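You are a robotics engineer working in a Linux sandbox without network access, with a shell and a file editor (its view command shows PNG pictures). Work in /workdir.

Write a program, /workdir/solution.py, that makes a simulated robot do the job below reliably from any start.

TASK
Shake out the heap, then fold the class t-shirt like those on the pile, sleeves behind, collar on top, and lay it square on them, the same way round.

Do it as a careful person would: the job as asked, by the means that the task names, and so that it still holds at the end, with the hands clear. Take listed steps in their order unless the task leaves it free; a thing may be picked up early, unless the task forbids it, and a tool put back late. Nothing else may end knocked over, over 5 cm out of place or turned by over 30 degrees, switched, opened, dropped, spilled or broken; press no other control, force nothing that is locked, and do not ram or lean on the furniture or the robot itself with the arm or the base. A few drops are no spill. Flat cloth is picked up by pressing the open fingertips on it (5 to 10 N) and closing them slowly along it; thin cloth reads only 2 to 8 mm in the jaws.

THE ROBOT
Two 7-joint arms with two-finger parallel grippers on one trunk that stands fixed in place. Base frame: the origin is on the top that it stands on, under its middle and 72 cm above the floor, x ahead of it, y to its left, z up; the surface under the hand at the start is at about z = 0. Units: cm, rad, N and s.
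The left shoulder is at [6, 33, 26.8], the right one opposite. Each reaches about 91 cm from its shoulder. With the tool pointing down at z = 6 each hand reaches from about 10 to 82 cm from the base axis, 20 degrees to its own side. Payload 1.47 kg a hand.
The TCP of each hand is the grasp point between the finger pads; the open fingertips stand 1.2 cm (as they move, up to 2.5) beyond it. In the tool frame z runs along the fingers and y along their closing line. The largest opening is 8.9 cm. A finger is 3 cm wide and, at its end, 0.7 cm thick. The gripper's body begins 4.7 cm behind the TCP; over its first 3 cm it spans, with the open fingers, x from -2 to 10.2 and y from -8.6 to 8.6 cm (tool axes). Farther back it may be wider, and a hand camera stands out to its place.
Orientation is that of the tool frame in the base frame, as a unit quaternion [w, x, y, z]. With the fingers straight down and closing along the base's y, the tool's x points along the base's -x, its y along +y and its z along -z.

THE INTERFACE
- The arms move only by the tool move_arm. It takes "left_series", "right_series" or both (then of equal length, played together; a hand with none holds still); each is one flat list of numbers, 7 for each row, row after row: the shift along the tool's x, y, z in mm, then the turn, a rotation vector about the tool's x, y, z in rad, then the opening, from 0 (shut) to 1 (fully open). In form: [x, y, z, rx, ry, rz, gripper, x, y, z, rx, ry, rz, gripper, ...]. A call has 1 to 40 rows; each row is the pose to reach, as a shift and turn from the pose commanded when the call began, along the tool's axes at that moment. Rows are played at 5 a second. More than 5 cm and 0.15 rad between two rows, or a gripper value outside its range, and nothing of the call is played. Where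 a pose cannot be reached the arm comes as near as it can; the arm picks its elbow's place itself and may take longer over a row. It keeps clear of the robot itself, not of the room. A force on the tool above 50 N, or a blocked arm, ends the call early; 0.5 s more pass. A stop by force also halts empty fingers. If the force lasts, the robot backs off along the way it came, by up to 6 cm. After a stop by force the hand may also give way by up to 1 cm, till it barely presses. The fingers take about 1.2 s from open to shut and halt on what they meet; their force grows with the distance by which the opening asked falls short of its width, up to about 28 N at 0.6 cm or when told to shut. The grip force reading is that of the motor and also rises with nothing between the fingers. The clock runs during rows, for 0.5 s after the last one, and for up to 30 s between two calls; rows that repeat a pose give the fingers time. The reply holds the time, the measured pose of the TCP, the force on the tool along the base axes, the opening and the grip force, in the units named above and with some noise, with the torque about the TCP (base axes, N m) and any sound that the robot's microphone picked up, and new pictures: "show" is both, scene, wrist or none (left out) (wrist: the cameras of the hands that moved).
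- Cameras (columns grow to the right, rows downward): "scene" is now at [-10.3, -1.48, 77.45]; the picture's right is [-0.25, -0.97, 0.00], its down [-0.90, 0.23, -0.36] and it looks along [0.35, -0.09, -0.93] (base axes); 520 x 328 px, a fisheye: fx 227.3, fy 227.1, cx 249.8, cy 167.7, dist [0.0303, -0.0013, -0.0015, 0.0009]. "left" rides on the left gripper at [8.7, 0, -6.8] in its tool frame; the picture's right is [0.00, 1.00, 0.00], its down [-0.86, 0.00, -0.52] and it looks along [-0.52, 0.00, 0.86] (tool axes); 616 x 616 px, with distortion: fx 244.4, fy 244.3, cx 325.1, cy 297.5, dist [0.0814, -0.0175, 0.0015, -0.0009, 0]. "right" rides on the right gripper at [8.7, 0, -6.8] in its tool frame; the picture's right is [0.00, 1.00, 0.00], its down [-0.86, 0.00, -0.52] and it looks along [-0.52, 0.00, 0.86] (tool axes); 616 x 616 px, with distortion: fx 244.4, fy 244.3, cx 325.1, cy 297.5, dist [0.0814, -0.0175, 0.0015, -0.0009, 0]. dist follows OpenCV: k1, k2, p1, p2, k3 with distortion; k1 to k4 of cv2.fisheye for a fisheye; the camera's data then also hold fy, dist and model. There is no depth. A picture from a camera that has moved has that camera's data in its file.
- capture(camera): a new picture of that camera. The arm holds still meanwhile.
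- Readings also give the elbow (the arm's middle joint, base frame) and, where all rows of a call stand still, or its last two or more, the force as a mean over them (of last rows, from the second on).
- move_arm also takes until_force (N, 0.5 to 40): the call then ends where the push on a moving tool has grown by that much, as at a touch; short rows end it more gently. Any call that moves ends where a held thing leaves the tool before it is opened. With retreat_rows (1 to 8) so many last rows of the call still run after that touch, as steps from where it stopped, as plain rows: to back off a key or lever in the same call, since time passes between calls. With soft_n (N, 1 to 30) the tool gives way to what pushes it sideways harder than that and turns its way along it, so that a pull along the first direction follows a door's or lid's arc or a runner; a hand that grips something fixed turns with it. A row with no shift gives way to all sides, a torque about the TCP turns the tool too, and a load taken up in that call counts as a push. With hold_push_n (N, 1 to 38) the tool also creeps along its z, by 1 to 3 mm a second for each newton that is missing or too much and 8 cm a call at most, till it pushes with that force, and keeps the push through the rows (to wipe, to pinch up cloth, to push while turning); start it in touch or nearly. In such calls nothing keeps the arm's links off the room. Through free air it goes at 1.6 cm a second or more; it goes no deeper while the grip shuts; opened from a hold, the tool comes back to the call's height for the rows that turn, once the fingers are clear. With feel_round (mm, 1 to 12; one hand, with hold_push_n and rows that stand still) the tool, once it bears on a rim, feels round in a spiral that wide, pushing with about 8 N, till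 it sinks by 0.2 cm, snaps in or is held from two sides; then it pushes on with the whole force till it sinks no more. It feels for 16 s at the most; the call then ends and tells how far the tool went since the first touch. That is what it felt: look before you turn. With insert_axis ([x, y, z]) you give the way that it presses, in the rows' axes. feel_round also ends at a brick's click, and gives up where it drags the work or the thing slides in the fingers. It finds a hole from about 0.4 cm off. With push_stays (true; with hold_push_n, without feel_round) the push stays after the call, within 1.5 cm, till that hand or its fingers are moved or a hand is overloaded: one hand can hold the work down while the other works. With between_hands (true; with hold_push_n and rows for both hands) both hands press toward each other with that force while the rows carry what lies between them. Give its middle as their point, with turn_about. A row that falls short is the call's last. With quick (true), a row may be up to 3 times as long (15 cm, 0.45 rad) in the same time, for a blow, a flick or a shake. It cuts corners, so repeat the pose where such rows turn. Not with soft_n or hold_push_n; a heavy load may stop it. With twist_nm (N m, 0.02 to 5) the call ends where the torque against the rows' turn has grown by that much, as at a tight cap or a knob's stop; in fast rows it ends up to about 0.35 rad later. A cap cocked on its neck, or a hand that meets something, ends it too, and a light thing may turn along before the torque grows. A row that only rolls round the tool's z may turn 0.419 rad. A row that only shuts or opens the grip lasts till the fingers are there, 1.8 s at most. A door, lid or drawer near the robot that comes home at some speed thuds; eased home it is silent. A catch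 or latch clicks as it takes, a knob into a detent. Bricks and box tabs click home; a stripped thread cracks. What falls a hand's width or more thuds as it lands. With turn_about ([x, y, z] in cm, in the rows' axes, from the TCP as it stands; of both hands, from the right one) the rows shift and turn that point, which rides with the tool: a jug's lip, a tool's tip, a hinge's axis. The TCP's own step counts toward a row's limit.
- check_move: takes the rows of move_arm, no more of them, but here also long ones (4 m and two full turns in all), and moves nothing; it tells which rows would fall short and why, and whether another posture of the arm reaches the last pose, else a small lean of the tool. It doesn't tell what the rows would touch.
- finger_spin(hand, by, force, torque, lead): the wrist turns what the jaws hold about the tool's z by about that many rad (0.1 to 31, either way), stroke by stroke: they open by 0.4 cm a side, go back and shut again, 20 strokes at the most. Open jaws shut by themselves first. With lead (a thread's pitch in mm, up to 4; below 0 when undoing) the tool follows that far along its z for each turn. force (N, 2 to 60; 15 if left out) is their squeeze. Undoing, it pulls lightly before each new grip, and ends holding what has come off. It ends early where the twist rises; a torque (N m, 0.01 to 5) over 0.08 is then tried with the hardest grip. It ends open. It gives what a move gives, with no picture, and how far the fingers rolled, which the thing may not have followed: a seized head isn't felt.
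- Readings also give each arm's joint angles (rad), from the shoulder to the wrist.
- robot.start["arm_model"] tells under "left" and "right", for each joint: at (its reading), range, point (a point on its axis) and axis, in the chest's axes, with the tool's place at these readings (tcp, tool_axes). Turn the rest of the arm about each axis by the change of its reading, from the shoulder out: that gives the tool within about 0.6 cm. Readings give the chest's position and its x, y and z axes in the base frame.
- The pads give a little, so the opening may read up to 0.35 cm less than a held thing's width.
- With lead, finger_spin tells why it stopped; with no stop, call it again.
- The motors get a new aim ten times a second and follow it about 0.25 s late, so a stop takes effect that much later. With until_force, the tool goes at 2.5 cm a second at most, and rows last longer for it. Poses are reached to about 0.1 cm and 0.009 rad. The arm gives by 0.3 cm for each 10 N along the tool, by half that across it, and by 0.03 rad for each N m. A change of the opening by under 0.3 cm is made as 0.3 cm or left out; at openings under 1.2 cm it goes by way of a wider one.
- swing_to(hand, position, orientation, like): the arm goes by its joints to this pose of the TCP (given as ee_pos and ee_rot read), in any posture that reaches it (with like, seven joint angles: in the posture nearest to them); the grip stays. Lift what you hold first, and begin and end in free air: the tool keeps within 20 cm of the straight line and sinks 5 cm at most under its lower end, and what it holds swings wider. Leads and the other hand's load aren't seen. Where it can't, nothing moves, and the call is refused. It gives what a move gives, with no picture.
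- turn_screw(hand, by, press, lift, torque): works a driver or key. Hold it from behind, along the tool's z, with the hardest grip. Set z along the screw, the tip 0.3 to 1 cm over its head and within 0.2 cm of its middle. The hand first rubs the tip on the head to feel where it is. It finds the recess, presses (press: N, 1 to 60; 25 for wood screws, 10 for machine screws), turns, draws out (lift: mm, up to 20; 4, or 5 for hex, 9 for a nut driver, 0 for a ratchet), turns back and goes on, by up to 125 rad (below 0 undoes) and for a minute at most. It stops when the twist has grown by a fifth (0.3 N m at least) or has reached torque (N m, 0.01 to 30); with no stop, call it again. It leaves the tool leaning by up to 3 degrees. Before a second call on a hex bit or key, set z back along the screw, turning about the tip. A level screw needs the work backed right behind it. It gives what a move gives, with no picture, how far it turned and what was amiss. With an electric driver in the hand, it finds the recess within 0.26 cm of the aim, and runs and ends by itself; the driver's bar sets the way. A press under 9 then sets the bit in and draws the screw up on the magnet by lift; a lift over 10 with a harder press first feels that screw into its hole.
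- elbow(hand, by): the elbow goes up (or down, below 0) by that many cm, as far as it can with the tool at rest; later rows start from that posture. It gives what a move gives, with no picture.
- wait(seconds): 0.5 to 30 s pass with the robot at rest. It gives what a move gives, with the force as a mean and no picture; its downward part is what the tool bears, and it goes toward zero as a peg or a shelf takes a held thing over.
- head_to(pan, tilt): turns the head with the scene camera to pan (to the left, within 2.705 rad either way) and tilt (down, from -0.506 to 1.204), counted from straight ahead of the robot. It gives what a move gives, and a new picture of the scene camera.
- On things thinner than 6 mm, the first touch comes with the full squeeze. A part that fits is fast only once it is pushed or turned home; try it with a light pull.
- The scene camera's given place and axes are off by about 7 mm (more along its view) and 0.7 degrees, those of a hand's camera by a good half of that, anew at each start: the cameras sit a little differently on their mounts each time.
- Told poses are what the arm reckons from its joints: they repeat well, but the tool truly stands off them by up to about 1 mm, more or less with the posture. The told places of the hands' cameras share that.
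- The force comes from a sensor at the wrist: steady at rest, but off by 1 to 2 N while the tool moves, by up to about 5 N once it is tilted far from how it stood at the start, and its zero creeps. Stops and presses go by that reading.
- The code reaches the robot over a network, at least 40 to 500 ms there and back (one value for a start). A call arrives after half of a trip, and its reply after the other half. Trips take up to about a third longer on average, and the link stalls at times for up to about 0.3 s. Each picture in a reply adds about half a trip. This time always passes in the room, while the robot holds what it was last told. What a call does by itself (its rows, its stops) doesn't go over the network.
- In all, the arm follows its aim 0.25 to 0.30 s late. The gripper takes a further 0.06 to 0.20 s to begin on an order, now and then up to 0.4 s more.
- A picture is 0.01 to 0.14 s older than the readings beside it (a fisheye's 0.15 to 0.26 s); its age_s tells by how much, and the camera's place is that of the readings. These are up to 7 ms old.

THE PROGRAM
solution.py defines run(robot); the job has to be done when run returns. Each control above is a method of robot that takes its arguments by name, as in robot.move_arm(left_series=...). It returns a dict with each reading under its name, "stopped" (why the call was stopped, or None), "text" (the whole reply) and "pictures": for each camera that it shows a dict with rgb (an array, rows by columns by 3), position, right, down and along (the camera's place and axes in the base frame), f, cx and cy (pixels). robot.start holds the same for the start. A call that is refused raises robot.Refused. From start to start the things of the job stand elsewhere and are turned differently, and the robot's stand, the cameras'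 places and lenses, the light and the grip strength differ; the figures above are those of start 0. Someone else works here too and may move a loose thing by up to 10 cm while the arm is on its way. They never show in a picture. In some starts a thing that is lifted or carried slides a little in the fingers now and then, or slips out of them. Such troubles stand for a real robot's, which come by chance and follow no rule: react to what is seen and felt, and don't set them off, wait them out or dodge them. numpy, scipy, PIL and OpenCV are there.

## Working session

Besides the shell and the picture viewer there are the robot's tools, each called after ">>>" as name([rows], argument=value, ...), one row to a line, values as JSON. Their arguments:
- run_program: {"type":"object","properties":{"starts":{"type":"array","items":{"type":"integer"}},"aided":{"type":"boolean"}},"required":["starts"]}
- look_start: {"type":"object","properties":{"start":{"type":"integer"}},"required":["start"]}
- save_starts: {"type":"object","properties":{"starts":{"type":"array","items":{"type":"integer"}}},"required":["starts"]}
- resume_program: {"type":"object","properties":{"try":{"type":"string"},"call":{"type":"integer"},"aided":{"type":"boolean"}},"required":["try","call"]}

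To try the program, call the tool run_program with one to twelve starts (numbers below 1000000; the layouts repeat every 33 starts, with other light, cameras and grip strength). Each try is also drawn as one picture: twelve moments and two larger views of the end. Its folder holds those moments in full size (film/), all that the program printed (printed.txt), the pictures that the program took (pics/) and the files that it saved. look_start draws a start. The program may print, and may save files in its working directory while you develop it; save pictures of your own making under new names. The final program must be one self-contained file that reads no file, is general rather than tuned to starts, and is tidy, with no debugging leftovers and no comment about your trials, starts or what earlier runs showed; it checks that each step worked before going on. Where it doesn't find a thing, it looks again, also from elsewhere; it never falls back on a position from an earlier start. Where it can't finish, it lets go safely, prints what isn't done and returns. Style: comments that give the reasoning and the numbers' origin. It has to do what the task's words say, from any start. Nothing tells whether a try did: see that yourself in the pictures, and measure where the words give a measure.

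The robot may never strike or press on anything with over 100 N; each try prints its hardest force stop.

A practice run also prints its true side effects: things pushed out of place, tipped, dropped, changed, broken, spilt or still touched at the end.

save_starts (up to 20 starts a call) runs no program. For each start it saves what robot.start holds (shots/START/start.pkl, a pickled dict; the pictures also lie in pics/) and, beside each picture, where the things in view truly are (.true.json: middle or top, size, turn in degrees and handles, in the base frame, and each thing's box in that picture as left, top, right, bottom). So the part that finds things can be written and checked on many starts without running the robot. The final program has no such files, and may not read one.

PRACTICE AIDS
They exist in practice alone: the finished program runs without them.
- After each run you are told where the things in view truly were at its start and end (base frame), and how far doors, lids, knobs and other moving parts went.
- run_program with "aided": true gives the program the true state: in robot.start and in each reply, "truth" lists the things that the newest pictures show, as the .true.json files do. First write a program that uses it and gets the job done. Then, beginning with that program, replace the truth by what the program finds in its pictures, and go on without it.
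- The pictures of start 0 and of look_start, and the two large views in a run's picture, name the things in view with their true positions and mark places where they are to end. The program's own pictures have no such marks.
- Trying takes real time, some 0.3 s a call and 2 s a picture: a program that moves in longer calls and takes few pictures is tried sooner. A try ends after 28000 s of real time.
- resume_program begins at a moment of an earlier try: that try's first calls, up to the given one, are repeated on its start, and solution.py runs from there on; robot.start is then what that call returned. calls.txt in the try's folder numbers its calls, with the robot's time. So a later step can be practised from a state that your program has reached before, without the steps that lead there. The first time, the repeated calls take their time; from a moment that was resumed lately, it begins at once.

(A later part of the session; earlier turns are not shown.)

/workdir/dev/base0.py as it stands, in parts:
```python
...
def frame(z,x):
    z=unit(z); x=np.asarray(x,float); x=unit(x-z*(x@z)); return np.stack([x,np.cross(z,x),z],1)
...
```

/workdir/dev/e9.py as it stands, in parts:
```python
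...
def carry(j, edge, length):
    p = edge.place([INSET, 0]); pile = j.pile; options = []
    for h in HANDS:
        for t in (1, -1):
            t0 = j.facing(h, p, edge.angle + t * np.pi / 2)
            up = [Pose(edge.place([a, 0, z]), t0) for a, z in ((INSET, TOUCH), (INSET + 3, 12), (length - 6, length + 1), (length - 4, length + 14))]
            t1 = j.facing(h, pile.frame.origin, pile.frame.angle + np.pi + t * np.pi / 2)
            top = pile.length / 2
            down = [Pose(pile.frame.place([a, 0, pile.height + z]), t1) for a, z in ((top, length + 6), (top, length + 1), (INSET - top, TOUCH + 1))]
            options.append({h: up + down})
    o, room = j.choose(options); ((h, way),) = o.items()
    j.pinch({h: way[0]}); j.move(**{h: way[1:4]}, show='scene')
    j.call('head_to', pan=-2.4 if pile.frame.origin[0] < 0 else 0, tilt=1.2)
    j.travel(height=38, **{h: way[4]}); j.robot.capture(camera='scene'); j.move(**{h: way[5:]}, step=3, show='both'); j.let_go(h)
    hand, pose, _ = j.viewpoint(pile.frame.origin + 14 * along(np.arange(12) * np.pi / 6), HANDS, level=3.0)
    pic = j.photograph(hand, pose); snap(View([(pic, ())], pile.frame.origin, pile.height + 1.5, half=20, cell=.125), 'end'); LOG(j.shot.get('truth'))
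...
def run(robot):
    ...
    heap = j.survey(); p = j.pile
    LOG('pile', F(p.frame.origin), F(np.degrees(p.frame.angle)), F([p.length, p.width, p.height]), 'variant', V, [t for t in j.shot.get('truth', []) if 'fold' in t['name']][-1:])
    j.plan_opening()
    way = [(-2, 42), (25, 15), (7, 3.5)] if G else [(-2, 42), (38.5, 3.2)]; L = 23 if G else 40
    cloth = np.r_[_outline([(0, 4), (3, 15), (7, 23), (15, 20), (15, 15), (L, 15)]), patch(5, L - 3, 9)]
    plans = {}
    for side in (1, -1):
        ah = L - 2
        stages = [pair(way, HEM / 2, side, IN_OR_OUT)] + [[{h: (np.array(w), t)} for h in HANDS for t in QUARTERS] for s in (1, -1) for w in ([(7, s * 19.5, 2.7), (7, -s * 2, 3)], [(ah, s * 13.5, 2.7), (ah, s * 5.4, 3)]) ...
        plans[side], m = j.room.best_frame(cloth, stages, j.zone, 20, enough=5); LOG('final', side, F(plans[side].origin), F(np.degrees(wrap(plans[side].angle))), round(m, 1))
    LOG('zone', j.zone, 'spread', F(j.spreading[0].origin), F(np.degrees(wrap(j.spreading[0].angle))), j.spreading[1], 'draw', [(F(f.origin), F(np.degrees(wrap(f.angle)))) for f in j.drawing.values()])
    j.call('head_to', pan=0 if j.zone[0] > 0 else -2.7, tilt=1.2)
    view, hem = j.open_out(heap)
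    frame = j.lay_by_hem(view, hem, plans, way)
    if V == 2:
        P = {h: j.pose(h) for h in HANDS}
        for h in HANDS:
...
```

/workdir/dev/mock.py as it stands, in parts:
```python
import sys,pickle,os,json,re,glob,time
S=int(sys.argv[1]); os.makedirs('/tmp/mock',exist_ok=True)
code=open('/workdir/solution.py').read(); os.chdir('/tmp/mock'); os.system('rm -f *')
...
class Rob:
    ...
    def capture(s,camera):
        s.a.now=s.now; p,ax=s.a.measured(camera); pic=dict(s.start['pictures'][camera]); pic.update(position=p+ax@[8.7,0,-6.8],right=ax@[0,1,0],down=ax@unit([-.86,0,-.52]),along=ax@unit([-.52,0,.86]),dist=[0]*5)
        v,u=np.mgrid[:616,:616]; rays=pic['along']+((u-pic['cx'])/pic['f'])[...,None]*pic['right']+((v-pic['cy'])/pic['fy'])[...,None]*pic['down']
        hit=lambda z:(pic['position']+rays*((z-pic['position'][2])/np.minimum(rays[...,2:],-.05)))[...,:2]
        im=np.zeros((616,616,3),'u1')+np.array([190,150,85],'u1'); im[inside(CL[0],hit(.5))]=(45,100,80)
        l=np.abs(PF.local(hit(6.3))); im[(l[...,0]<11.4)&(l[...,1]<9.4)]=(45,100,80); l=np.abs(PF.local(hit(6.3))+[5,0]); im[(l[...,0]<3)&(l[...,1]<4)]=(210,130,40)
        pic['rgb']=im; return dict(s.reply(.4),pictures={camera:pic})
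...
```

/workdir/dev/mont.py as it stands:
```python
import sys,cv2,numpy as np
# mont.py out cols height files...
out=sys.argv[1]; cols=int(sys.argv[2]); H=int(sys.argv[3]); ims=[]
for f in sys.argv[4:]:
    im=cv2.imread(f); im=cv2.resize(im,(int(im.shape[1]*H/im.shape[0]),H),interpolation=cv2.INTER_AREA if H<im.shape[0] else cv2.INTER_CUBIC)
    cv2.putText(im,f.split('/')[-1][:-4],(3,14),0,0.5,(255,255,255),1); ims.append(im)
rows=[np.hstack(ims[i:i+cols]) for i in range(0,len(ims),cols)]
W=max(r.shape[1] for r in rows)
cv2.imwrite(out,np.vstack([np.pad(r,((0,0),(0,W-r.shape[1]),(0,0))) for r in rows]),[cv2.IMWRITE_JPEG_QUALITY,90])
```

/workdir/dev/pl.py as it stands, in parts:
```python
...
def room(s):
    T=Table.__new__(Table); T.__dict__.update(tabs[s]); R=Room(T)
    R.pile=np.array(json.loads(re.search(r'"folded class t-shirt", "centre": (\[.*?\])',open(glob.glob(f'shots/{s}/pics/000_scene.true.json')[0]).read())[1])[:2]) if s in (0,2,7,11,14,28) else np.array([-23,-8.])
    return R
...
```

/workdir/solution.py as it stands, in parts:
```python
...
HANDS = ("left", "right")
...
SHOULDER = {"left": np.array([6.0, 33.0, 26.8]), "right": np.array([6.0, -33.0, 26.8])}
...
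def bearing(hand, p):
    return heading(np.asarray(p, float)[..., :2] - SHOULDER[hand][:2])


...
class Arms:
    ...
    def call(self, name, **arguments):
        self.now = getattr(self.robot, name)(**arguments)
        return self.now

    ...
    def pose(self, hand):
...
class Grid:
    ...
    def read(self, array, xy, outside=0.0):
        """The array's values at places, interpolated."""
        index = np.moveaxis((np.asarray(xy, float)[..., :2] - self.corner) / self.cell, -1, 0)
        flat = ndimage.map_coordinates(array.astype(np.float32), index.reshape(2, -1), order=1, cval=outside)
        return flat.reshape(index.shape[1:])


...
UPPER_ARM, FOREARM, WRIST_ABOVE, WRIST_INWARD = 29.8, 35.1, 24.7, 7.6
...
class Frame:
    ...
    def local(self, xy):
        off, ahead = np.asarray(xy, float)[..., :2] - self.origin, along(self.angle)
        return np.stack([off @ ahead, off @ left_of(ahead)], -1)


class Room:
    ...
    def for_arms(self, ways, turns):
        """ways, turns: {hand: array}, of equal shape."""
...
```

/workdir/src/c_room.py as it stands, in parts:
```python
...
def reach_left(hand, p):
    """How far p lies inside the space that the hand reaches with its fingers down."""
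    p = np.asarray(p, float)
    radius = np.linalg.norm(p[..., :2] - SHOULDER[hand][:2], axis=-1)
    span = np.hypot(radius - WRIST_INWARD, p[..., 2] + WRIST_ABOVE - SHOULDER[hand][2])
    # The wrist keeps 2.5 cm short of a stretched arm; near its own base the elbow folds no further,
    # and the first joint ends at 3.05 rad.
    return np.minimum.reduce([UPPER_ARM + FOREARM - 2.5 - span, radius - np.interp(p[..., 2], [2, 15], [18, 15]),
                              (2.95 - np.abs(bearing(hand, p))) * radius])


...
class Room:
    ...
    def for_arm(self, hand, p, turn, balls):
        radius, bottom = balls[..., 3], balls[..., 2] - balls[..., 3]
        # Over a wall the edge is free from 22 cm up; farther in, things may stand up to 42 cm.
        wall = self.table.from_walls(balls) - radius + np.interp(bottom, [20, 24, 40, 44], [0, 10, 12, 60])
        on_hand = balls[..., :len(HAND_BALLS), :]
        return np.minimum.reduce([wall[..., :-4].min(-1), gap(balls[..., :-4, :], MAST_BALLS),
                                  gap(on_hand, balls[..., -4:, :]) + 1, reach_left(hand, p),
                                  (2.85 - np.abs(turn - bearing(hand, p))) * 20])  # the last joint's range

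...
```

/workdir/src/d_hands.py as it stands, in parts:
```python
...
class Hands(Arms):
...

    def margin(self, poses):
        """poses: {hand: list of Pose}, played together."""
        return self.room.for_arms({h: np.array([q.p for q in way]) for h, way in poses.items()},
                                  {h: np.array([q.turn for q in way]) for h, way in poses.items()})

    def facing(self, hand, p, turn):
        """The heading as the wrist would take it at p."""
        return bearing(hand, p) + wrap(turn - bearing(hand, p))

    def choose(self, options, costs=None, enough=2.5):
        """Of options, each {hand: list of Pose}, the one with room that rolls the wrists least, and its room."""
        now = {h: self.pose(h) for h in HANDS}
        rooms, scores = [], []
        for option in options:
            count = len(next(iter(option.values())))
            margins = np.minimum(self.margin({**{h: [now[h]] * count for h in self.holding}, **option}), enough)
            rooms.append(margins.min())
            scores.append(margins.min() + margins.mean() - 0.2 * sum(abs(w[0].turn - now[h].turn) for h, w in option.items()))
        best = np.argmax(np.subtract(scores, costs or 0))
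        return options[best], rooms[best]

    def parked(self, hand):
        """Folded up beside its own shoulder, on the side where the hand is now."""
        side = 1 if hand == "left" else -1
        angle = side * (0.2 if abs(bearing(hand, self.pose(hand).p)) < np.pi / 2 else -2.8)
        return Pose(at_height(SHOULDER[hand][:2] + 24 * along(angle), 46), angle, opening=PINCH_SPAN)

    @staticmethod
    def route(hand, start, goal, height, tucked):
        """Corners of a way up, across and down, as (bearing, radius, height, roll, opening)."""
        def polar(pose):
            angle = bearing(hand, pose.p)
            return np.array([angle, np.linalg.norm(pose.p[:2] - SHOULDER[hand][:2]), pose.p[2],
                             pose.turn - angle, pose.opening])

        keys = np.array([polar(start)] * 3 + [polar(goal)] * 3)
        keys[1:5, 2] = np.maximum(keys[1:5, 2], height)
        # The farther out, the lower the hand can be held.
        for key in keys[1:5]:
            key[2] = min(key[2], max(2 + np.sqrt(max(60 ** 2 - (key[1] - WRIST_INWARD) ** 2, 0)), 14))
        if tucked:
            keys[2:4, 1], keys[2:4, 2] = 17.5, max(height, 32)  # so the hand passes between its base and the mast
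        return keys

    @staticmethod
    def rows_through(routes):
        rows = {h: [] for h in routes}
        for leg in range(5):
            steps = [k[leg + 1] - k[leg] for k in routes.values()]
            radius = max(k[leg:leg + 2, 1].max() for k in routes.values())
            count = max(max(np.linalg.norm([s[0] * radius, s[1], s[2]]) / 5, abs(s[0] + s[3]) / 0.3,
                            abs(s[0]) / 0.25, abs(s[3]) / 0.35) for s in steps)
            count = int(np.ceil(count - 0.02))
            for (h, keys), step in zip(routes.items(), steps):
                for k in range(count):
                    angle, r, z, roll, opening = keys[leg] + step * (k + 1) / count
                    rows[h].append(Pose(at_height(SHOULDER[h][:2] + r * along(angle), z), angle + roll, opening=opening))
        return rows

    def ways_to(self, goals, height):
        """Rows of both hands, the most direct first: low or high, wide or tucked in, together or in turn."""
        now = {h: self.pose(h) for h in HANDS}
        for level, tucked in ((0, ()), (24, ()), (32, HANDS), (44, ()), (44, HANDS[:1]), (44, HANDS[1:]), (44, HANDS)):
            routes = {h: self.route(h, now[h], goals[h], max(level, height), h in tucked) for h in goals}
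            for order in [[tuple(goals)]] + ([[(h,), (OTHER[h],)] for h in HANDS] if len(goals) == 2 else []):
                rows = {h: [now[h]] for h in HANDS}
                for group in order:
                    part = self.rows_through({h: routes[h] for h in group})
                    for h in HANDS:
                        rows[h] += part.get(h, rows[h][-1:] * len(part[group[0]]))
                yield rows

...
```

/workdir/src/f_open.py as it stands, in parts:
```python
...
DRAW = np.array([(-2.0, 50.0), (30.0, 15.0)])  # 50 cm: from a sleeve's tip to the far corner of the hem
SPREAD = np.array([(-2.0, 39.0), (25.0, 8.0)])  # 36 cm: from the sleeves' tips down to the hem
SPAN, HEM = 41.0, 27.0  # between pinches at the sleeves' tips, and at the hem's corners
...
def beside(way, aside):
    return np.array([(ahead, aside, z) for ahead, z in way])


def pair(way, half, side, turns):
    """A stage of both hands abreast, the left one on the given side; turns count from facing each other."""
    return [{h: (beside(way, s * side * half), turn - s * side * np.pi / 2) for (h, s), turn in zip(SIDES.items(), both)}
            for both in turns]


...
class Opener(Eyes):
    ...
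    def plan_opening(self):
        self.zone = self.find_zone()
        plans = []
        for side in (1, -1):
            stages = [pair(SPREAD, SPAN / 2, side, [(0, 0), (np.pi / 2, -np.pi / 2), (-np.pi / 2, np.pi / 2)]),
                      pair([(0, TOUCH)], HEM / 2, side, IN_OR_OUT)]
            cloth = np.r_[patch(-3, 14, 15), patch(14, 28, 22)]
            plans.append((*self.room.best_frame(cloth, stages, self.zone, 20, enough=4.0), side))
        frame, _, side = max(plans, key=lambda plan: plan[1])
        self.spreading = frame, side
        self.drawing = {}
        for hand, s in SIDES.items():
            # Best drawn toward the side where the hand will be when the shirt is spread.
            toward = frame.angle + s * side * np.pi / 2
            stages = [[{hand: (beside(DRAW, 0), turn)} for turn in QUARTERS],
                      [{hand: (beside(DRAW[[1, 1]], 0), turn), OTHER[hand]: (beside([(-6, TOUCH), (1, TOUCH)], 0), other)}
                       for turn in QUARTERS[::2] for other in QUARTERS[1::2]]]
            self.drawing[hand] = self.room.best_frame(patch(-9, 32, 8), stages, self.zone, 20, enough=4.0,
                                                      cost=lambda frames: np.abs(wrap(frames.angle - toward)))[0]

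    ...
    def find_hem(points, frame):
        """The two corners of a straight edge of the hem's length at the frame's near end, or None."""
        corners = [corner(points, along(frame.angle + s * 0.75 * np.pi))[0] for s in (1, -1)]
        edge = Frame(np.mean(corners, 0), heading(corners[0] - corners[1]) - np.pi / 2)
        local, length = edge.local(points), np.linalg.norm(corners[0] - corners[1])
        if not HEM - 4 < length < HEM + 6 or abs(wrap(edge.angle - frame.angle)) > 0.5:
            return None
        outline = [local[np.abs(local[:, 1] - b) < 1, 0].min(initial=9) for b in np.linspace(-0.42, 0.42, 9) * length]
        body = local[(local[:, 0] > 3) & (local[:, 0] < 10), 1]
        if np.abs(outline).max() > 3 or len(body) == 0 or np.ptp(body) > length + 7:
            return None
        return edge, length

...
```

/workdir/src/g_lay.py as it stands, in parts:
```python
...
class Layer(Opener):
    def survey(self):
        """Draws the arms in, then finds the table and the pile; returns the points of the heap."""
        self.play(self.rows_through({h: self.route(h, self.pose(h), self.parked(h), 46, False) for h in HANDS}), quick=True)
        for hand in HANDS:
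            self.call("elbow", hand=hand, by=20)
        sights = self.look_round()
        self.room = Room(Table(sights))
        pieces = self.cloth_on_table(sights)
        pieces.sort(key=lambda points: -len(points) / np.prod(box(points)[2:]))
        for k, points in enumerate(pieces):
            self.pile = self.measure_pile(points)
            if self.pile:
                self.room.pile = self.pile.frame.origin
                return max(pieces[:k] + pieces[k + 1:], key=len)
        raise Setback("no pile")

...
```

```bash
cd /workdir; python3 - <<'E'
s=open('src/d_hands.py').read()
old=s[s.index('    @staticmethod\n    def route'):s.index('    @staticmethod\n    def rows_through')]
new='''    @staticmethod
    def route(hand, start, goal, height, level=0.0, tucked=False):
        """Corners of a way up to height, across at level and down, as (bearing, radius, z, roll, opening)."""
        def polar(pose):
            angle = bearing(hand, pose.p)
            return np.array([angle, np.linalg.norm(pose.p[:2] - SHOULDER[hand][:2]), pose.p[2],
                             pose.turn - angle, pose.opening])

        keys = np.array([polar(start)] * 4 + [polar(goal)] * 4)
        keys[1:7, 2] = np.maximum(keys[1:7, 2], height)
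        keys[3:5, 2] = np.maximum(keys[3:5, 2], level)
        if tucked:  # so the hand passes between its own pedestal and the mast
            keys[2:6, 1], keys[2:6, 2] = 17.5, np.maximum(keys[2:6, 2], 32)
        # The farther out, the lower the hand must be held.
        highest = 2 + np.sqrt(np.maximum(60 ** 2 - (keys[1:7, 1] - WRIST_INWARD) ** 2, 150))
        keys[1:7, 2] = np.minimum(keys[1:7, 2], highest)
        return keys

'''
s=s.replace(old,new).replace("for leg in range(5):","for leg in range(7):").replace("self.route(h, now[h], goals[h], max(level, height), h in tucked)","self.route(h, now[h], goals[h], height, level, h in tucked)")
old=s[s.index('    def margin(self'):s.index('    def facing')]
new='''    def margin(self, poses, finer=1):
        """poses: {hand: list of Pose}, played together; each step between them is tried at finer places."""
        def fill(values):
            values = np.array(values)
            steps = np.linspace(values[:-1], values[1:], finer, endpoint=False, axis=1)
            return np.concatenate([steps.reshape(-1, *values.shape[1:]), values[-1:]])

        return self.room.for_arms({h: fill([q.p for q in way]) for h, way in poses.items()},
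                                  {h: fill([q.turn for q in way]) for h, way in poses.items()})

'''
s=s.replace(old,new).replace("for h in self.holding}, **option}), enough)","for h in self.holding}, **option}, 3), enough)")
open('src/d_hands.py','w').write(s)
s=open('src/g_lay.py').read()
s=s.replace("self.parked(h), 46, False)","self.parked(h), 46)")
open('src/g_lay.py','w').write(s)
s=open('src/f_open.py').read()
s=s.replace("stages = [pair(SPREAD, SPAN / 2, side,","stages = [pair(np.linspace(*SPREAD, 3), SPAN / 2, side,").replace("stages = [[{hand: (beside(DRAW, 0), turn)}","stages = [[{hand: (beside(np.linspace(*DRAW, 3), 0), turn)}")
s=s.replace("        if np.abs(outline).max() > 3 or len(body) == 0 or np.ptp(body) > length + 7:","        if np.abs(outline).max() > 3 or len(body) == 0 or np.ptp(body) > length + 7:").replace("(local[:, 0] > 3) & (local[:, 0] < 10)","(local[:, 0] > 2) & (local[:, 0] < 6)")
open('src/f_open.py','w').write(s)
s=open('dev/e9.py').read()
s=s.replace("; j.robot.capture(camera='scene')","; j.call('head_to', pan=-2.4 if pile.frame.origin[0] < 0 else 0, tilt=1.2)").replace("stages = [pair(way, HEM","stages = [pair([way[0], np.mean(way[:2], 0)] + way[1:], HEM")
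s=s.replace("    j.call('head_to', pan=-2.4 if pile.frame.origin[0] < 0 else 0, tilt=1.2)\n    j.travel","    j.travel")
open('dev/e9.py','w').write(s)
E
cat > dev/mocks.sh <<'E'
cd /workdir; for s in "$@"; do python3 dev/mock.py $s; echo "== $s $(grep -v '^[0-9]' /tmp/mock$s/log.txt | grep -v '^pile\|^laid\|^packet\|^None\|File\|Traceback' | tr -s ' ' | tr '\n' ';' | cut -c1-520) $(grep '^[0-9]' /tmp/mock$s/log.txt | tail -1 | cut -c1-40)"; done
E
sed -i "s#'/tmp/mock'#f'/tmp/mock{S}'#g" dev/mock.py
cat src/*.py dev/dbg.py dev/e9.py > solution.py; (sh dev/mocks.sh 0 2 7 14 28 > /tmp/m1 & sh dev/mocks.sh 1 10 6 20 25 > /tmp/m2; wait); cat /tmp/m1 /tmp/m2
```

```text
== 0 final 1 -40.4,0.5 32.9 -3.8;final -1 -10.4,0.1 162.1 -1.2;zone [-36. 8.] spread -16.6,16.6 165.0 -1 draw [('-31.4,13.5', '5.7'), ('-29.8,-11.0', '-12.1')]; room spread -26.0; def g(self,*a,**k): f(self,*a,**k); return o(self,*a,**k); ~^^^^^^^^^^^^^;Setback: there is no room to lift the shirt with both hands;; 22 [9 t=58.8] pinch<take_corner L -32.9,
== 2 final 1 -20.6,1.4 90.0 -4.1;final -1 -15.4,-8.4 144.3 -2.8;zone [-34. 8.] spread -15.8,16.6 165.0 -1 draw [('-29.3,10.1', '9.3'), ('-29.3,-10.1', '-9.3')]; room spread -26.3; def g(self,*a,**k): f(self,*a,**k); return o(self,*a,**k); ~^^^^^^^^^^^^^;Setback: there is no room to lift the shirt with both hands;; 22 [7 t=57.3] pinch<take_corner L -32.5,
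== 7 final 1 -38.4,0.6 9.3 2.2;final -1 -16.6,2.7 162.1 1.5;zone [-34. 8.] spread -15.8,16.6 165.0 -1 draw [('-29.3,10.1', '9.3'), ('-29.3,-10.1', '-9.3')]; room spread -26.3; def g(self,*a,**k): f(self,*a,**k); return o(self,*a,**k); ~^^^^^^^^^^^^^;Setback: there is no room to lift the shirt with both hands;; 22 [8 t=58.4] pinch<take_corner L -32.5,
== 14 final 1 -38.6,3.4 2.9 2.3;final -1 -16.6,1.5 162.1 2.1;zone [-30. 4.] spread -39.2,3.3 2.9 1 draw [('-29.3,10.1', '9.3'), ('-29.3,-10.1', '-9.3')]; room spread -0.1; room spread -0.1; room lay_by_hem -0.4; room fold_over 0.9; room carry -1.9; 78 [10 t=177.2] travel<_travelled L 27.4
== 28 final 1 -38.4,0.6 9.3 2.2;final -1 -16.6,2.7 162.1 1.5;zone [-34. 8.] spread -15.8,16.6 165.0 -1 draw [('-29.3,10.1', '9.3'), ('-29.3,-10.1', '-9.3')]; room spread -26.3; def g(self,*a,**k): f(self,*a,**k); return o(self,*a,**k); ~^^^^^^^^^^^^^;Setback: there is no room to lift the shirt with both hands;; 22 [8 t=58.8] pinch<take_corner L -32.5,
== 1 final 1 13.0,8.8 -39.3 -0.1;final -1 36.4,8.6 -125.7 0.2;zone [28. -6.] spread 21.4,-18.9 60.0 1 draw [('22.9,9.1', '162.1'), ('22.3,4.2', '-32.9')]; room spread 0.4; room lay_by_hem 0.1; room fold_over 1.6; room carry 0.1; 78 [10 t=196.5] travel<_travelled L 29.5
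== 10  goals {'right': ('-26.0,-8.0,29.0', '0.0')}; way 9.0,7.4,-5.8 19 24 {'left': ('29.5,37.8,46.0', '0.2'), 'right': ('-10.1,1.1,32.0', '-0.0')}; way 9.0,7.4,-5.8 19 24 {'left': ('29.5,37.8,46.0', '0.2'), 'right': ('-10.1,1.1,32.0', '-0.0')}; way 9.0,7.4,-5.9 13 19 {'left': ('29.5,37.8,46.0', '0.2'), 'right': ('-7.8,-22.2,32.0', '0.0')}; way 9.0,7.4,-6.9 19 26 {'left': ('29.5,37.8,46.0', '0.2'), 'right': ('-13.8,-0.2,44.3', '-0.0')}; way 9.0,7.4,-6.9 19 26 {'left': ('29.5,37.8,46.0', '0.2'), 'right': ('-13.8,-0.2,44.3 6 [0 t=11.8] look_round<survey L 29.5,37
== 6 final 1 16.8,-5.1 27.1 4.8;final -1 36.0,5.9 -162.1 4.5;zone [28. -2.] spread 20.6,-16.4 62.9 1 draw [('22.9,9.1', '162.1'), ('18.4,3.7', '-75.0')]; room carry 0.5; 82 [8 t=181.2] travel<_travelled L 29.5,
== 20 final 1 15.1,-4.6 24.3 4.3;final -1 36.0,-5.9 162.1 4.5;zone [28. 2.] spread 39.5,7.2 -150.0 -1 draw [('24.7,12.1', '170.7'), ('19.5,3.9', '-80.7')]; room spread 1.5; room fold_over 1.1; room fold_over 1.3; 78 [11 t=180.8] travel<_travelled L 29.5
== 25 final 1 14.5,-5.2 24.3 3.8;final -1 36.1,7.8 -155.7 4.0;zone [26. -4.] spread 18.0,-18.1 60.0 1 draw [('21.1,10.4', '165.0'), ('17.6,4.5', '-75.0')]; room spread 1.5; room take_corners 1.9; room spread 1.5; room lay_by_hem 1.8; room fold_over 0.2; room carry 1.8; 78 [8 t=177.1] travel<_travelled L 29.5,
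```

```bash
cd /workdir; python3 - <<'E'
s=open('src/c_room.py').read()
s=s.replace('''    # The wrist keeps 2.5 cm short of a stretched arm; near its own base the elbow folds no further,
    # and the first joint ends at 3.05 rad.
''','''    inward = bearing(hand, p) * (1 if hand == "right" else -1)
    # The wrist keeps 2.5 cm short of a stretched arm; near its own base the elbow folds no further;
    # the first joint ends at 3.05 rad, and the arm gets behind the robot on the mast's side only.
''').replace("(2.95 - np.abs(bearing(hand, p))) * radius])","(2.95 - inward) * radius, (1.6 + inward) * radius])")
s=s.replace("np.interp(bottom, [20, 24, 40, 44], [0, 10, 12, 60])","np.interp(bottom, [20, 24, 34, 40, 44], [0, 10, 15, 16, 60])")
open('src/c_room.py','w').write(s)
s=open('src/d_hands.py').read()
s=s.replace("level=0.0, tucked=False):","level=0.0, tucked=None):").replace("keys[2:6, 1], keys[2:6, 2] = 17.5, np","keys[2:6, 1], keys[2:6, 2] = tucked, np")
s=s.replace('''        for level, tucked in ((0, ()), (24, ()), (32, HANDS), (44, ()), (44, HANDS[:1]), (44, HANDS[1:]), (44, HANDS)):
            routes = {h: self.route(h, now[h], goals[h], height, level, h in tucked) for h in goals}
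''','''        tucks = [dict.fromkeys(hands, radius) for radius in (21.0, 17.5) for hands in (HANDS[:1], HANDS[1:], HANDS)]
        for level, tucked in [(0, {}), (24, {})] + [(z, tuck) for z in (32, 44) for tuck in [{}] + tucks]:
            routes = {h: self.route(h, now[h], goals[h], height, level, tucked.get(h)) for h in goals}
''')
open('src/d_hands.py','w').write(s)
E
cat src/*.py dev/dbg.py dev/e9.py > solution.py; (sh dev/mocks.sh 0 2 7 14 > /tmp/m1 & sh dev/mocks.sh 28 10 > /tmp/m2; wait); cat /tmp/m1 /tmp/m2; python3 dev/mont.py v/a.jpg 3 328 $(for s in 10 17 0 2 20 25; do ls runs/008_start$s/pics/*_scene.png | sed -n 4p; done)
```

```text
== 0 final 1 -40.4,0.5 32.9 -3.8;final -1 -10.4,0.1 162.1 -1.2;zone [-36. 8.] spread -39.8,3.3 2.9 1 draw [('-31.4,13.5', '5.7'), ('-29.8,-11.0', '-12.1')]; room spread -0.2; room spread -0.2; room lay_by_hem -0.7; room fold_over 1.5; room fold_over -1.3; room carry -11.9; 83 [12 t=190.9] travel<_travelled L -16.
== 2 final 1 -43.0,1.4 30.0 -4.4;final -1 -15.4,-8.4 144.3 -2.8;zone [-34. 8.] spread -37.9,4.0 0.0 1 draw [('-29.3,10.1', '9.3'), ('-29.3,-10.1', '-9.3')]; room spread -0.4; room spread -0.4; room lay_by_hem -5.0; f=o(j,view,hem,plans,way,*a); CL[0]=f.place(sym([(0,4),(3,15),(7,23),(15,20),(15,15),(23 if len(way)==3 else 40,15)])); return f;Setback: there is no room to lift the shirt by its hem;; 39 [8 t=92.7] travel<_travelled L -16.6,
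== 7 final 1 -38.4,0.6 9.3 2.2;final -1 -16.6,2.7 162.1 1.5;zone [-34. 8.] spread -38.6,5.5 -17.9 1 draw [('-29.3,10.1', '9.3'), ('-29.3,-10.1', '-9.3')]; room spread -0.4; room spread -0.4; room lay_by_hem -1.2; room carry -2.7; 78 [12 t=180.8] travel<_travelled L 27.4
== 14 final 1 -38.6,3.4 2.9 2.3;final -1 -16.6,1.5 162.1 2.1;zone [-30. 4.] spread -39.2,3.3 2.9 1 draw [('-29.3,10.1', '9.3'), ('-29.3,-10.1', '-9.3')]; room spread -0.1; room spread -0.1; room lay_by_hem -0.4; room fold_over 0.9; room carry -1.9; 78 [9 t=175.9] travel<_travelled L 27.4,
== 28 final 1 -38.4,0.6 9.3 2.2;final -1 -16.6,2.7 162.1 1.5;zone [-34. 8.] spread -39.2,3.3 2.9 1 draw [('-29.3,10.1', '9.3'), ('-29.3,-10.1', '-9.3')]; room spread -0.1; room spread -0.1; room lay_by_hem -1.2; room fold_over 1.2; room carry -2.7; 78 [10 t=176.8] travel<_travelled L 27.4
== 10 final 1 12.5,-4.3 30.0 2.4;final -1 35.2,-6.5 159.3 3.5;zone [26. 6.] spread 19.2,16.7 -65.7 1 draw [('16.3,-8.2', '32.9'), ('32.5,-2.7', '-155.7')]; room lay_by_hem 1.7; room fold_over 1.4; room carry 0.4; 78 [10 t=193.1] travel<_travelled L 29.5
```

View /workdir/v/a.jpg

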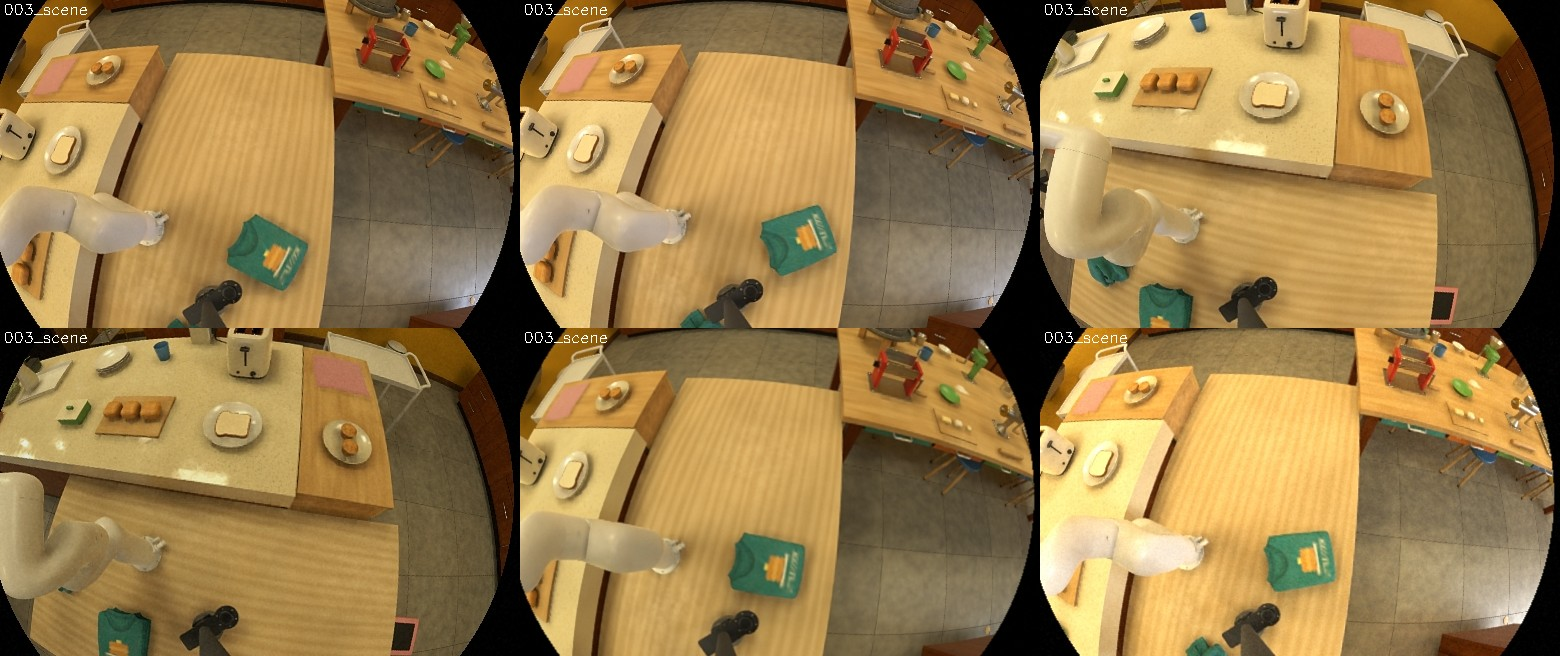

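>>> run_program(starts=[1,3,4,5,6,8,9,10,12,13,15,14], aided=true)

```text
start 1: the program ran to its end; ended at 89 s after 37 calls; force stops 0; side effects: class tee is still touched; picture: runs/009_start1/film.png
truly, at the start (base frame, cm): teal class t-shirt middle [20.2, 1.6, 3.2], its own corners (two of the hem, then the upper outer ends) [[14.1, 6.7, 0.1], [20.0, 2.3, 0.1], [17.2, -9.0, 0.1], [21.4, 11.0, 0.1]], the middle of its top edge [24.9, -5.7, 0.5], 21% lying open
truly, at the end (base frame, cm): teal class t-shirt middle [35.7, -5.3, 1.2], its own corners (two of the hem, then the upper outer ends) [[36.2, -21.4, 0.9], [26.5, -12.5, 0.2], [23.0, 12.4, 0.1], [38.7, -6.9, 3.1]], the middle of its top edge [27.9, -11.5, 2.8], 40% lying open

start 3: the program ran to its end; ended at 60 s after 24 calls; force stops 0; side effects: class tee is still touched; picture: runs/009_start3/film.png
truly, at the start (base frame, cm): teal class t-shirt middle [29.6, 9.5, 3.2], its own corners (two of the hem, then the upper outer ends) [[23.9, 15.0, 0.1], [29.4, 10.2, 0.1], [25.7, -0.9, 0.1], [31.5, 18.7, 0.1]], the middle of its top edge [33.6, 1.8, 0.5], 21% lying open
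truly, at the end (base frame, cm): teal class t-shirt middle [46.3, -11.3, 4.7], its own corners (two of the hem, then the upper outer ends) [[38.5, -2.8, 0.2], [38.9, -13.5, 0.2], [43.5, -4.2, 0.1], [50.6, -8.6, 4.4]], the middle of its top edge [43.4, -7.2, 1.8], 15% lying open

start 4: the program ran to its end; ended at 102 s after 38 calls; force stops 0; side effects: class tee is still touched; picture: runs/009_start4/film.png
truly, at the start (base frame, cm): teal class t-shirt middle [24.2, 5.4, 3.2], its own corners (two of the hem, then the upper outer ends) [[16.6, 7.9, 0.1], [23.7, 5.9, 0.1], [25.1, -5.6, 0.1], [21.9, 14.5, 0.1]], the middle of its top edge [31.1, 0.2, 0.5], 20% lying open
truly, at the end (base frame, cm): teal class t-shirt middle [17.6, -0.5, 1.2], its own corners (two of the hem, then the upper outer ends) [[14.0, -8.6, 0.2], [26.2, -22.6, 1.1], [34.8, -4.5, 0.1], [8.3, 11.6, 2.9]], the middle of its top edge [16.1, 10.7, 0.4], 43% lying open; folded class t-shirt middle [-18.4, -13.9, 3.1], turned -115.0 degrees; folded class t-shirt middle [-18.4, -13.7, 5.2], turned -115.0 degrees; folded class t-shirt middle [-18.1, -14.3, 1.0], turned -116.0 degrees

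start 5: the program ran to its end; ended at 58 s after 24 calls; force stops 0; side effects: class tee is still touched; picture: runs/009_start5/film.png
truly, at the start (base frame, cm): teal class t-shirt middle [26.0, 4.0, 3.2], its own corners (two of the hem, then the upper outer ends) [[21.2, 10.3, 0.1], [26.0, 4.8, 0.1], [20.6, -5.6, 0.1], [29.3, 12.9, 0.1]], the middle of its top edge [28.9, -4.2, 0.5], 21% lying open
truly, at the end (base frame, cm): teal class t-shirt middle [43.6, -7.2, 3.8], its own corners (two of the hem, then the upper outer ends) [[36.4, -9.8, 2.4], [30.3, -7.2, 0.2], [35.3, -3.6, 0.1], [41.1, -2.4, 2.9]], the middle of its top edge [37.9, -5.7, 1.5], 16% lying open

start 6: the program ran to its end; ended at 97 s after 38 calls; force stops 0; side effects: class tee is still touched; picture: runs/009_start6/film.png
truly, at the start (base frame, cm): teal class t-shirt middle [19.7, 10.1, 3.2], its own corners (two of the hem, then the upper outer ends) [[13.1, 14.5, 0.1], [19.4, 10.8, 0.1], [17.6, -0.8, 0.1], [20.0, 19.6, 0.1]], the middle of its top edge [25.0, 3.2, 0.5], 20% lying open
truly, at the end (base frame, cm): teal class t-shirt middle [32.9, 0.3, 1.0], its own corners (two of the hem, then the upper outer ends) [[26.6, 4.9, 0.2], [14.5, 13.7, 2.7], [20.1, -16.7, 0.1], [47.3, 0.2, 1.8]], the middle of its top edge [43.9, -11.2, 0.3], 54% lying open; folded class t-shirt middle [-24.4, -10.3, 5.2], turned -121.0 degrees; folded class t-shirt middle [-23.8, -10.6, 1.0], turned -122.0 degrees; folded class t-shirt middle [-24.1, -10.2, 3.1], turned -120.0 degrees

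start 8: the program ran to its end; ended at 41 s after 16 calls; force stops 0; side effects: none; picture: runs/009_start8/film.png
truly, at the start (base frame, cm): teal class t-shirt middle [18.1, 14.7, 3.2], its own corners (two of the hem, then the upper outer ends) [[12.9, 20.7, 0.1], [18.0, 15.4, 0.1], [13.4, 4.7, 0.1], [20.8, 23.8, 0.1]], the middle of its top edge [21.5, 6.7, 0.5], 21% lying open
truly, at the end (base frame, cm): teal class t-shirt middle [18.1, 14.7, 3.2], its own corners (two of the hem, then the upper outer ends) [[12.9, 20.7, 0.1], [18.0, 15.4, 0.1], [13.4, 4.7, 0.1], [20.8, 23.8, 0.1]], the middle of its top edge [21.5, 6.7, 0.5], 21% lying open; folded class t-shirt middle [-22.9, -9.5, 5.2], turned -103.0 degrees; folded class t-shirt middle [-23.2, -9.8, 3.1], turned -103.0 degrees; folded class t-shirt middle [-22.9, -10.2, 1.0], turned -104.0 degrees

start 9: the program ran to its end; ended at 175 s after 66 calls; force stops 0; side effects: class tee is still touched; picture: runs/009_start9/film.png
truly, at the start (base frame, cm): teal class t-shirt middle [16.9, 7.4, 3.2], its own corners (two of the hem, then the upper outer ends) [[10.5, 12.1, 0.1], [16.6, 8.1, 0.1], [14.4, -3.4, 0.1], [17.5, 16.8, 0.1]], the middle of its top edge [21.9, 0.3, 0.5], 21% lying open
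truly, at the end (base frame, cm): teal class t-shirt middle [36.9, 0.5, 0.9], its own corners (two of the hem, then the upper outer ends) [[20.9, -6.0, 0.1], [17.3, 16.2, 1.1], [28.5, -7.6, 0.1], [49.8, -6.0, 0.3]], the middle of its top edge [53.7, -6.3, 0.2], 47% lying open; folded class t-shirt middle [-20.0, -7.4, 5.2], turned -129.0 degrees; folded class t-shirt middle [-19.4, -7.9, 1.0], turned -130.0 degrees; folded class t-shirt middle [-19.5, -7.3, 3.1], turned -129.0 degrees

start 10: the program ran to its end; ended at 246 s after 86 calls; force stops 0; side effects: none; picture: runs/009_start10/film.png
truly, at the start (base frame, cm): teal class t-shirt middle [16.6, 11.2, 3.2], its own corners (two of the hem, then the upper outer ends) [[9.7, 15.2, 0.1], [16.2, 11.9, 0.1], [15.3, 0.3, 0.1], [16.3, 20.7, 0.1]], the middle of its top edge [22.3, 4.7, 0.5], 21% lying open
truly, at the end (base frame, cm): teal class t-shirt middle [-20.8, -11.9, 5.6], its own corners (two of the hem, then the upper outer ends) [[-19.5, -9.5, 8.9], [-26.9, -10.1, 7.4], [-24.3, -17.4, 0.6], [-10.9, -18.4, 0.1]], the middle of its top edge [-17.8, -19.9, 0.2], 34% lying open; folded class t-shirt middle [-23.4, -3.1, 5.2], turned -156.0 degrees; folded class t-shirt middle [-23.5, -3.1, 3.1], turned -155.0 degrees; folded class t-shirt middle [-23.6, -3.5, 1.0], turned -157.0 degrees

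start 12: the program ran to its end; ended at 200 s after 77 calls; force stops 0; side effects: none; picture: runs/009_start12/film.png
truly, at the start (base frame, cm): teal class t-shirt middle [17.4, 10.4, 3.2], its own corners (two of the hem, then the upper outer ends) [[11.7, 15.9, 0.1], [17.2, 11.1, 0.1], [13.4, 0.1, 0.1], [19.4, 19.6, 0.1]], the middle of its top edge [21.3, 2.6, 0.5], 21% lying open
truly, at the end (base frame, cm): teal class t-shirt middle [-14.9, -11.4, 7.1], its own corners (two of the hem, then the upper outer ends) [[-13.5, -14.8, 7.7], [-15.3, -8.8, 6.8], [-13.5, -4.6, 7.3], [-10.6, -19.9, 0.5]], the middle of its top edge [-3.7, -10.8, 2.5], 32% lying open; folded class t-shirt middle [-19.3, -10.6, 5.2], turned -105.0 degrees; folded class t-shirt middle [-19.6, -10.9, 3.1], turned -104.0 degrees

start 13: the program ran to its end; ended at 190 s after 72 calls; force stops 0; side effects: none; picture: runs/009_start13/film.png
truly, at the start (base frame, cm): teal class t-shirt middle [29.5, 9.0, 3.2], its own corners (two of the hem, then the upper outer ends) [[26.2, 16.2, 0.1], [29.6, 9.7, 0.1], [22.1, 0.8, 0.1], [34.7, 16.9, 0.1]], the middle of its top edge [30.5, 0.3, 0.5], 21% lying open
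truly, at the end (base frame, cm): teal class t-shirt middle [30.0, 4.3, 1.8], its own corners (two of the hem, then the upper outer ends) [[32.5, 0.0, 0.8], [26.1, 4.7, 3.5], [27.9, 13.4, 0.1], [36.5, 1.7, 3.2]], the middle of its top edge [38.5, 6.9, 0.2], 28% lying open

start 15: the program ran to its end; ended at 239 s after 89 calls; force stops 0; side effects: none; picture: runs/009_start15/film.png
truly, at the start (base frame, cm): teal class t-shirt middle [17.3, 8.0, 3.2], its own corners (two of the hem, then the upper outer ends) [[9.8, 10.4, 0.1], [16.8, 8.5, 0.1], [18.3, -3.0, 0.1], [15.0, 17.1, 0.1]], the middle of its top edge [24.3, 2.8, 0.5], 21% lying open
truly, at the end (base frame, cm): teal class t-shirt middle [-12.5, -12.2, 7.9], its own corners (two of the hem, then the upper outer ends) [[-13.2, -8.4, 6.5], [-16.4, -15.2, 6.4], [-8.2, -10.9, 6.3], [-6.1, -10.4, 6.3]], the middle of its top edge [-3.7, -14.0, 4.9], 26% lying open; folded class t-shirt middle [-16.3, -10.3, 5.2], turned -141.0 degrees; folded class t-shirt middle [-16.6, -10.7, 3.1], turned -140.0 degrees; folded class t-shirt middle [-16.7, -11.3, 1.0], turned -142.0 degrees

start 14: the program ran to its end; ended at 55 s after 18 calls; force stops 0; side effects: class tee is still touched; picture: runs/009_start14/film.png
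truly, at the start (base frame, cm): teal class t-shirt middle [41.9, -47.0, 3.2], its own corners (two of the hem, then the upper outer ends) [[48.0, -42.0, 0.1], [42.6, -46.9, 0.1], [32.1, -41.9, 0.1], [50.9, -50.0, 0.1]], the middle of its top edge [33.8, -50.1, 0.5], 21% lying open; folded class t-shirt middle [30.4, -9.6, 5.2], turned 134.0 degrees; folded class t-shirt middle [30.2, -9.7, 3.1], turned 135.0 degrees; folded class t-shirt middle [29.7, -9.6, 1.0], turned 133.0 degrees
truly, at the end (base frame, cm): teal class t-shirt middle [-16.5, -12.0, 7.5], its own corners (two of the hem, then the upper outer ends) [[-28.3, -11.9, 0.2], [-17.5, -7.0, 1.8], [-8.0, -11.0, 24.2], [-32.0, -6.3, 0.1]], the middle of its top edge [-10.5, -13.6, 3.4], 21% lying open
```

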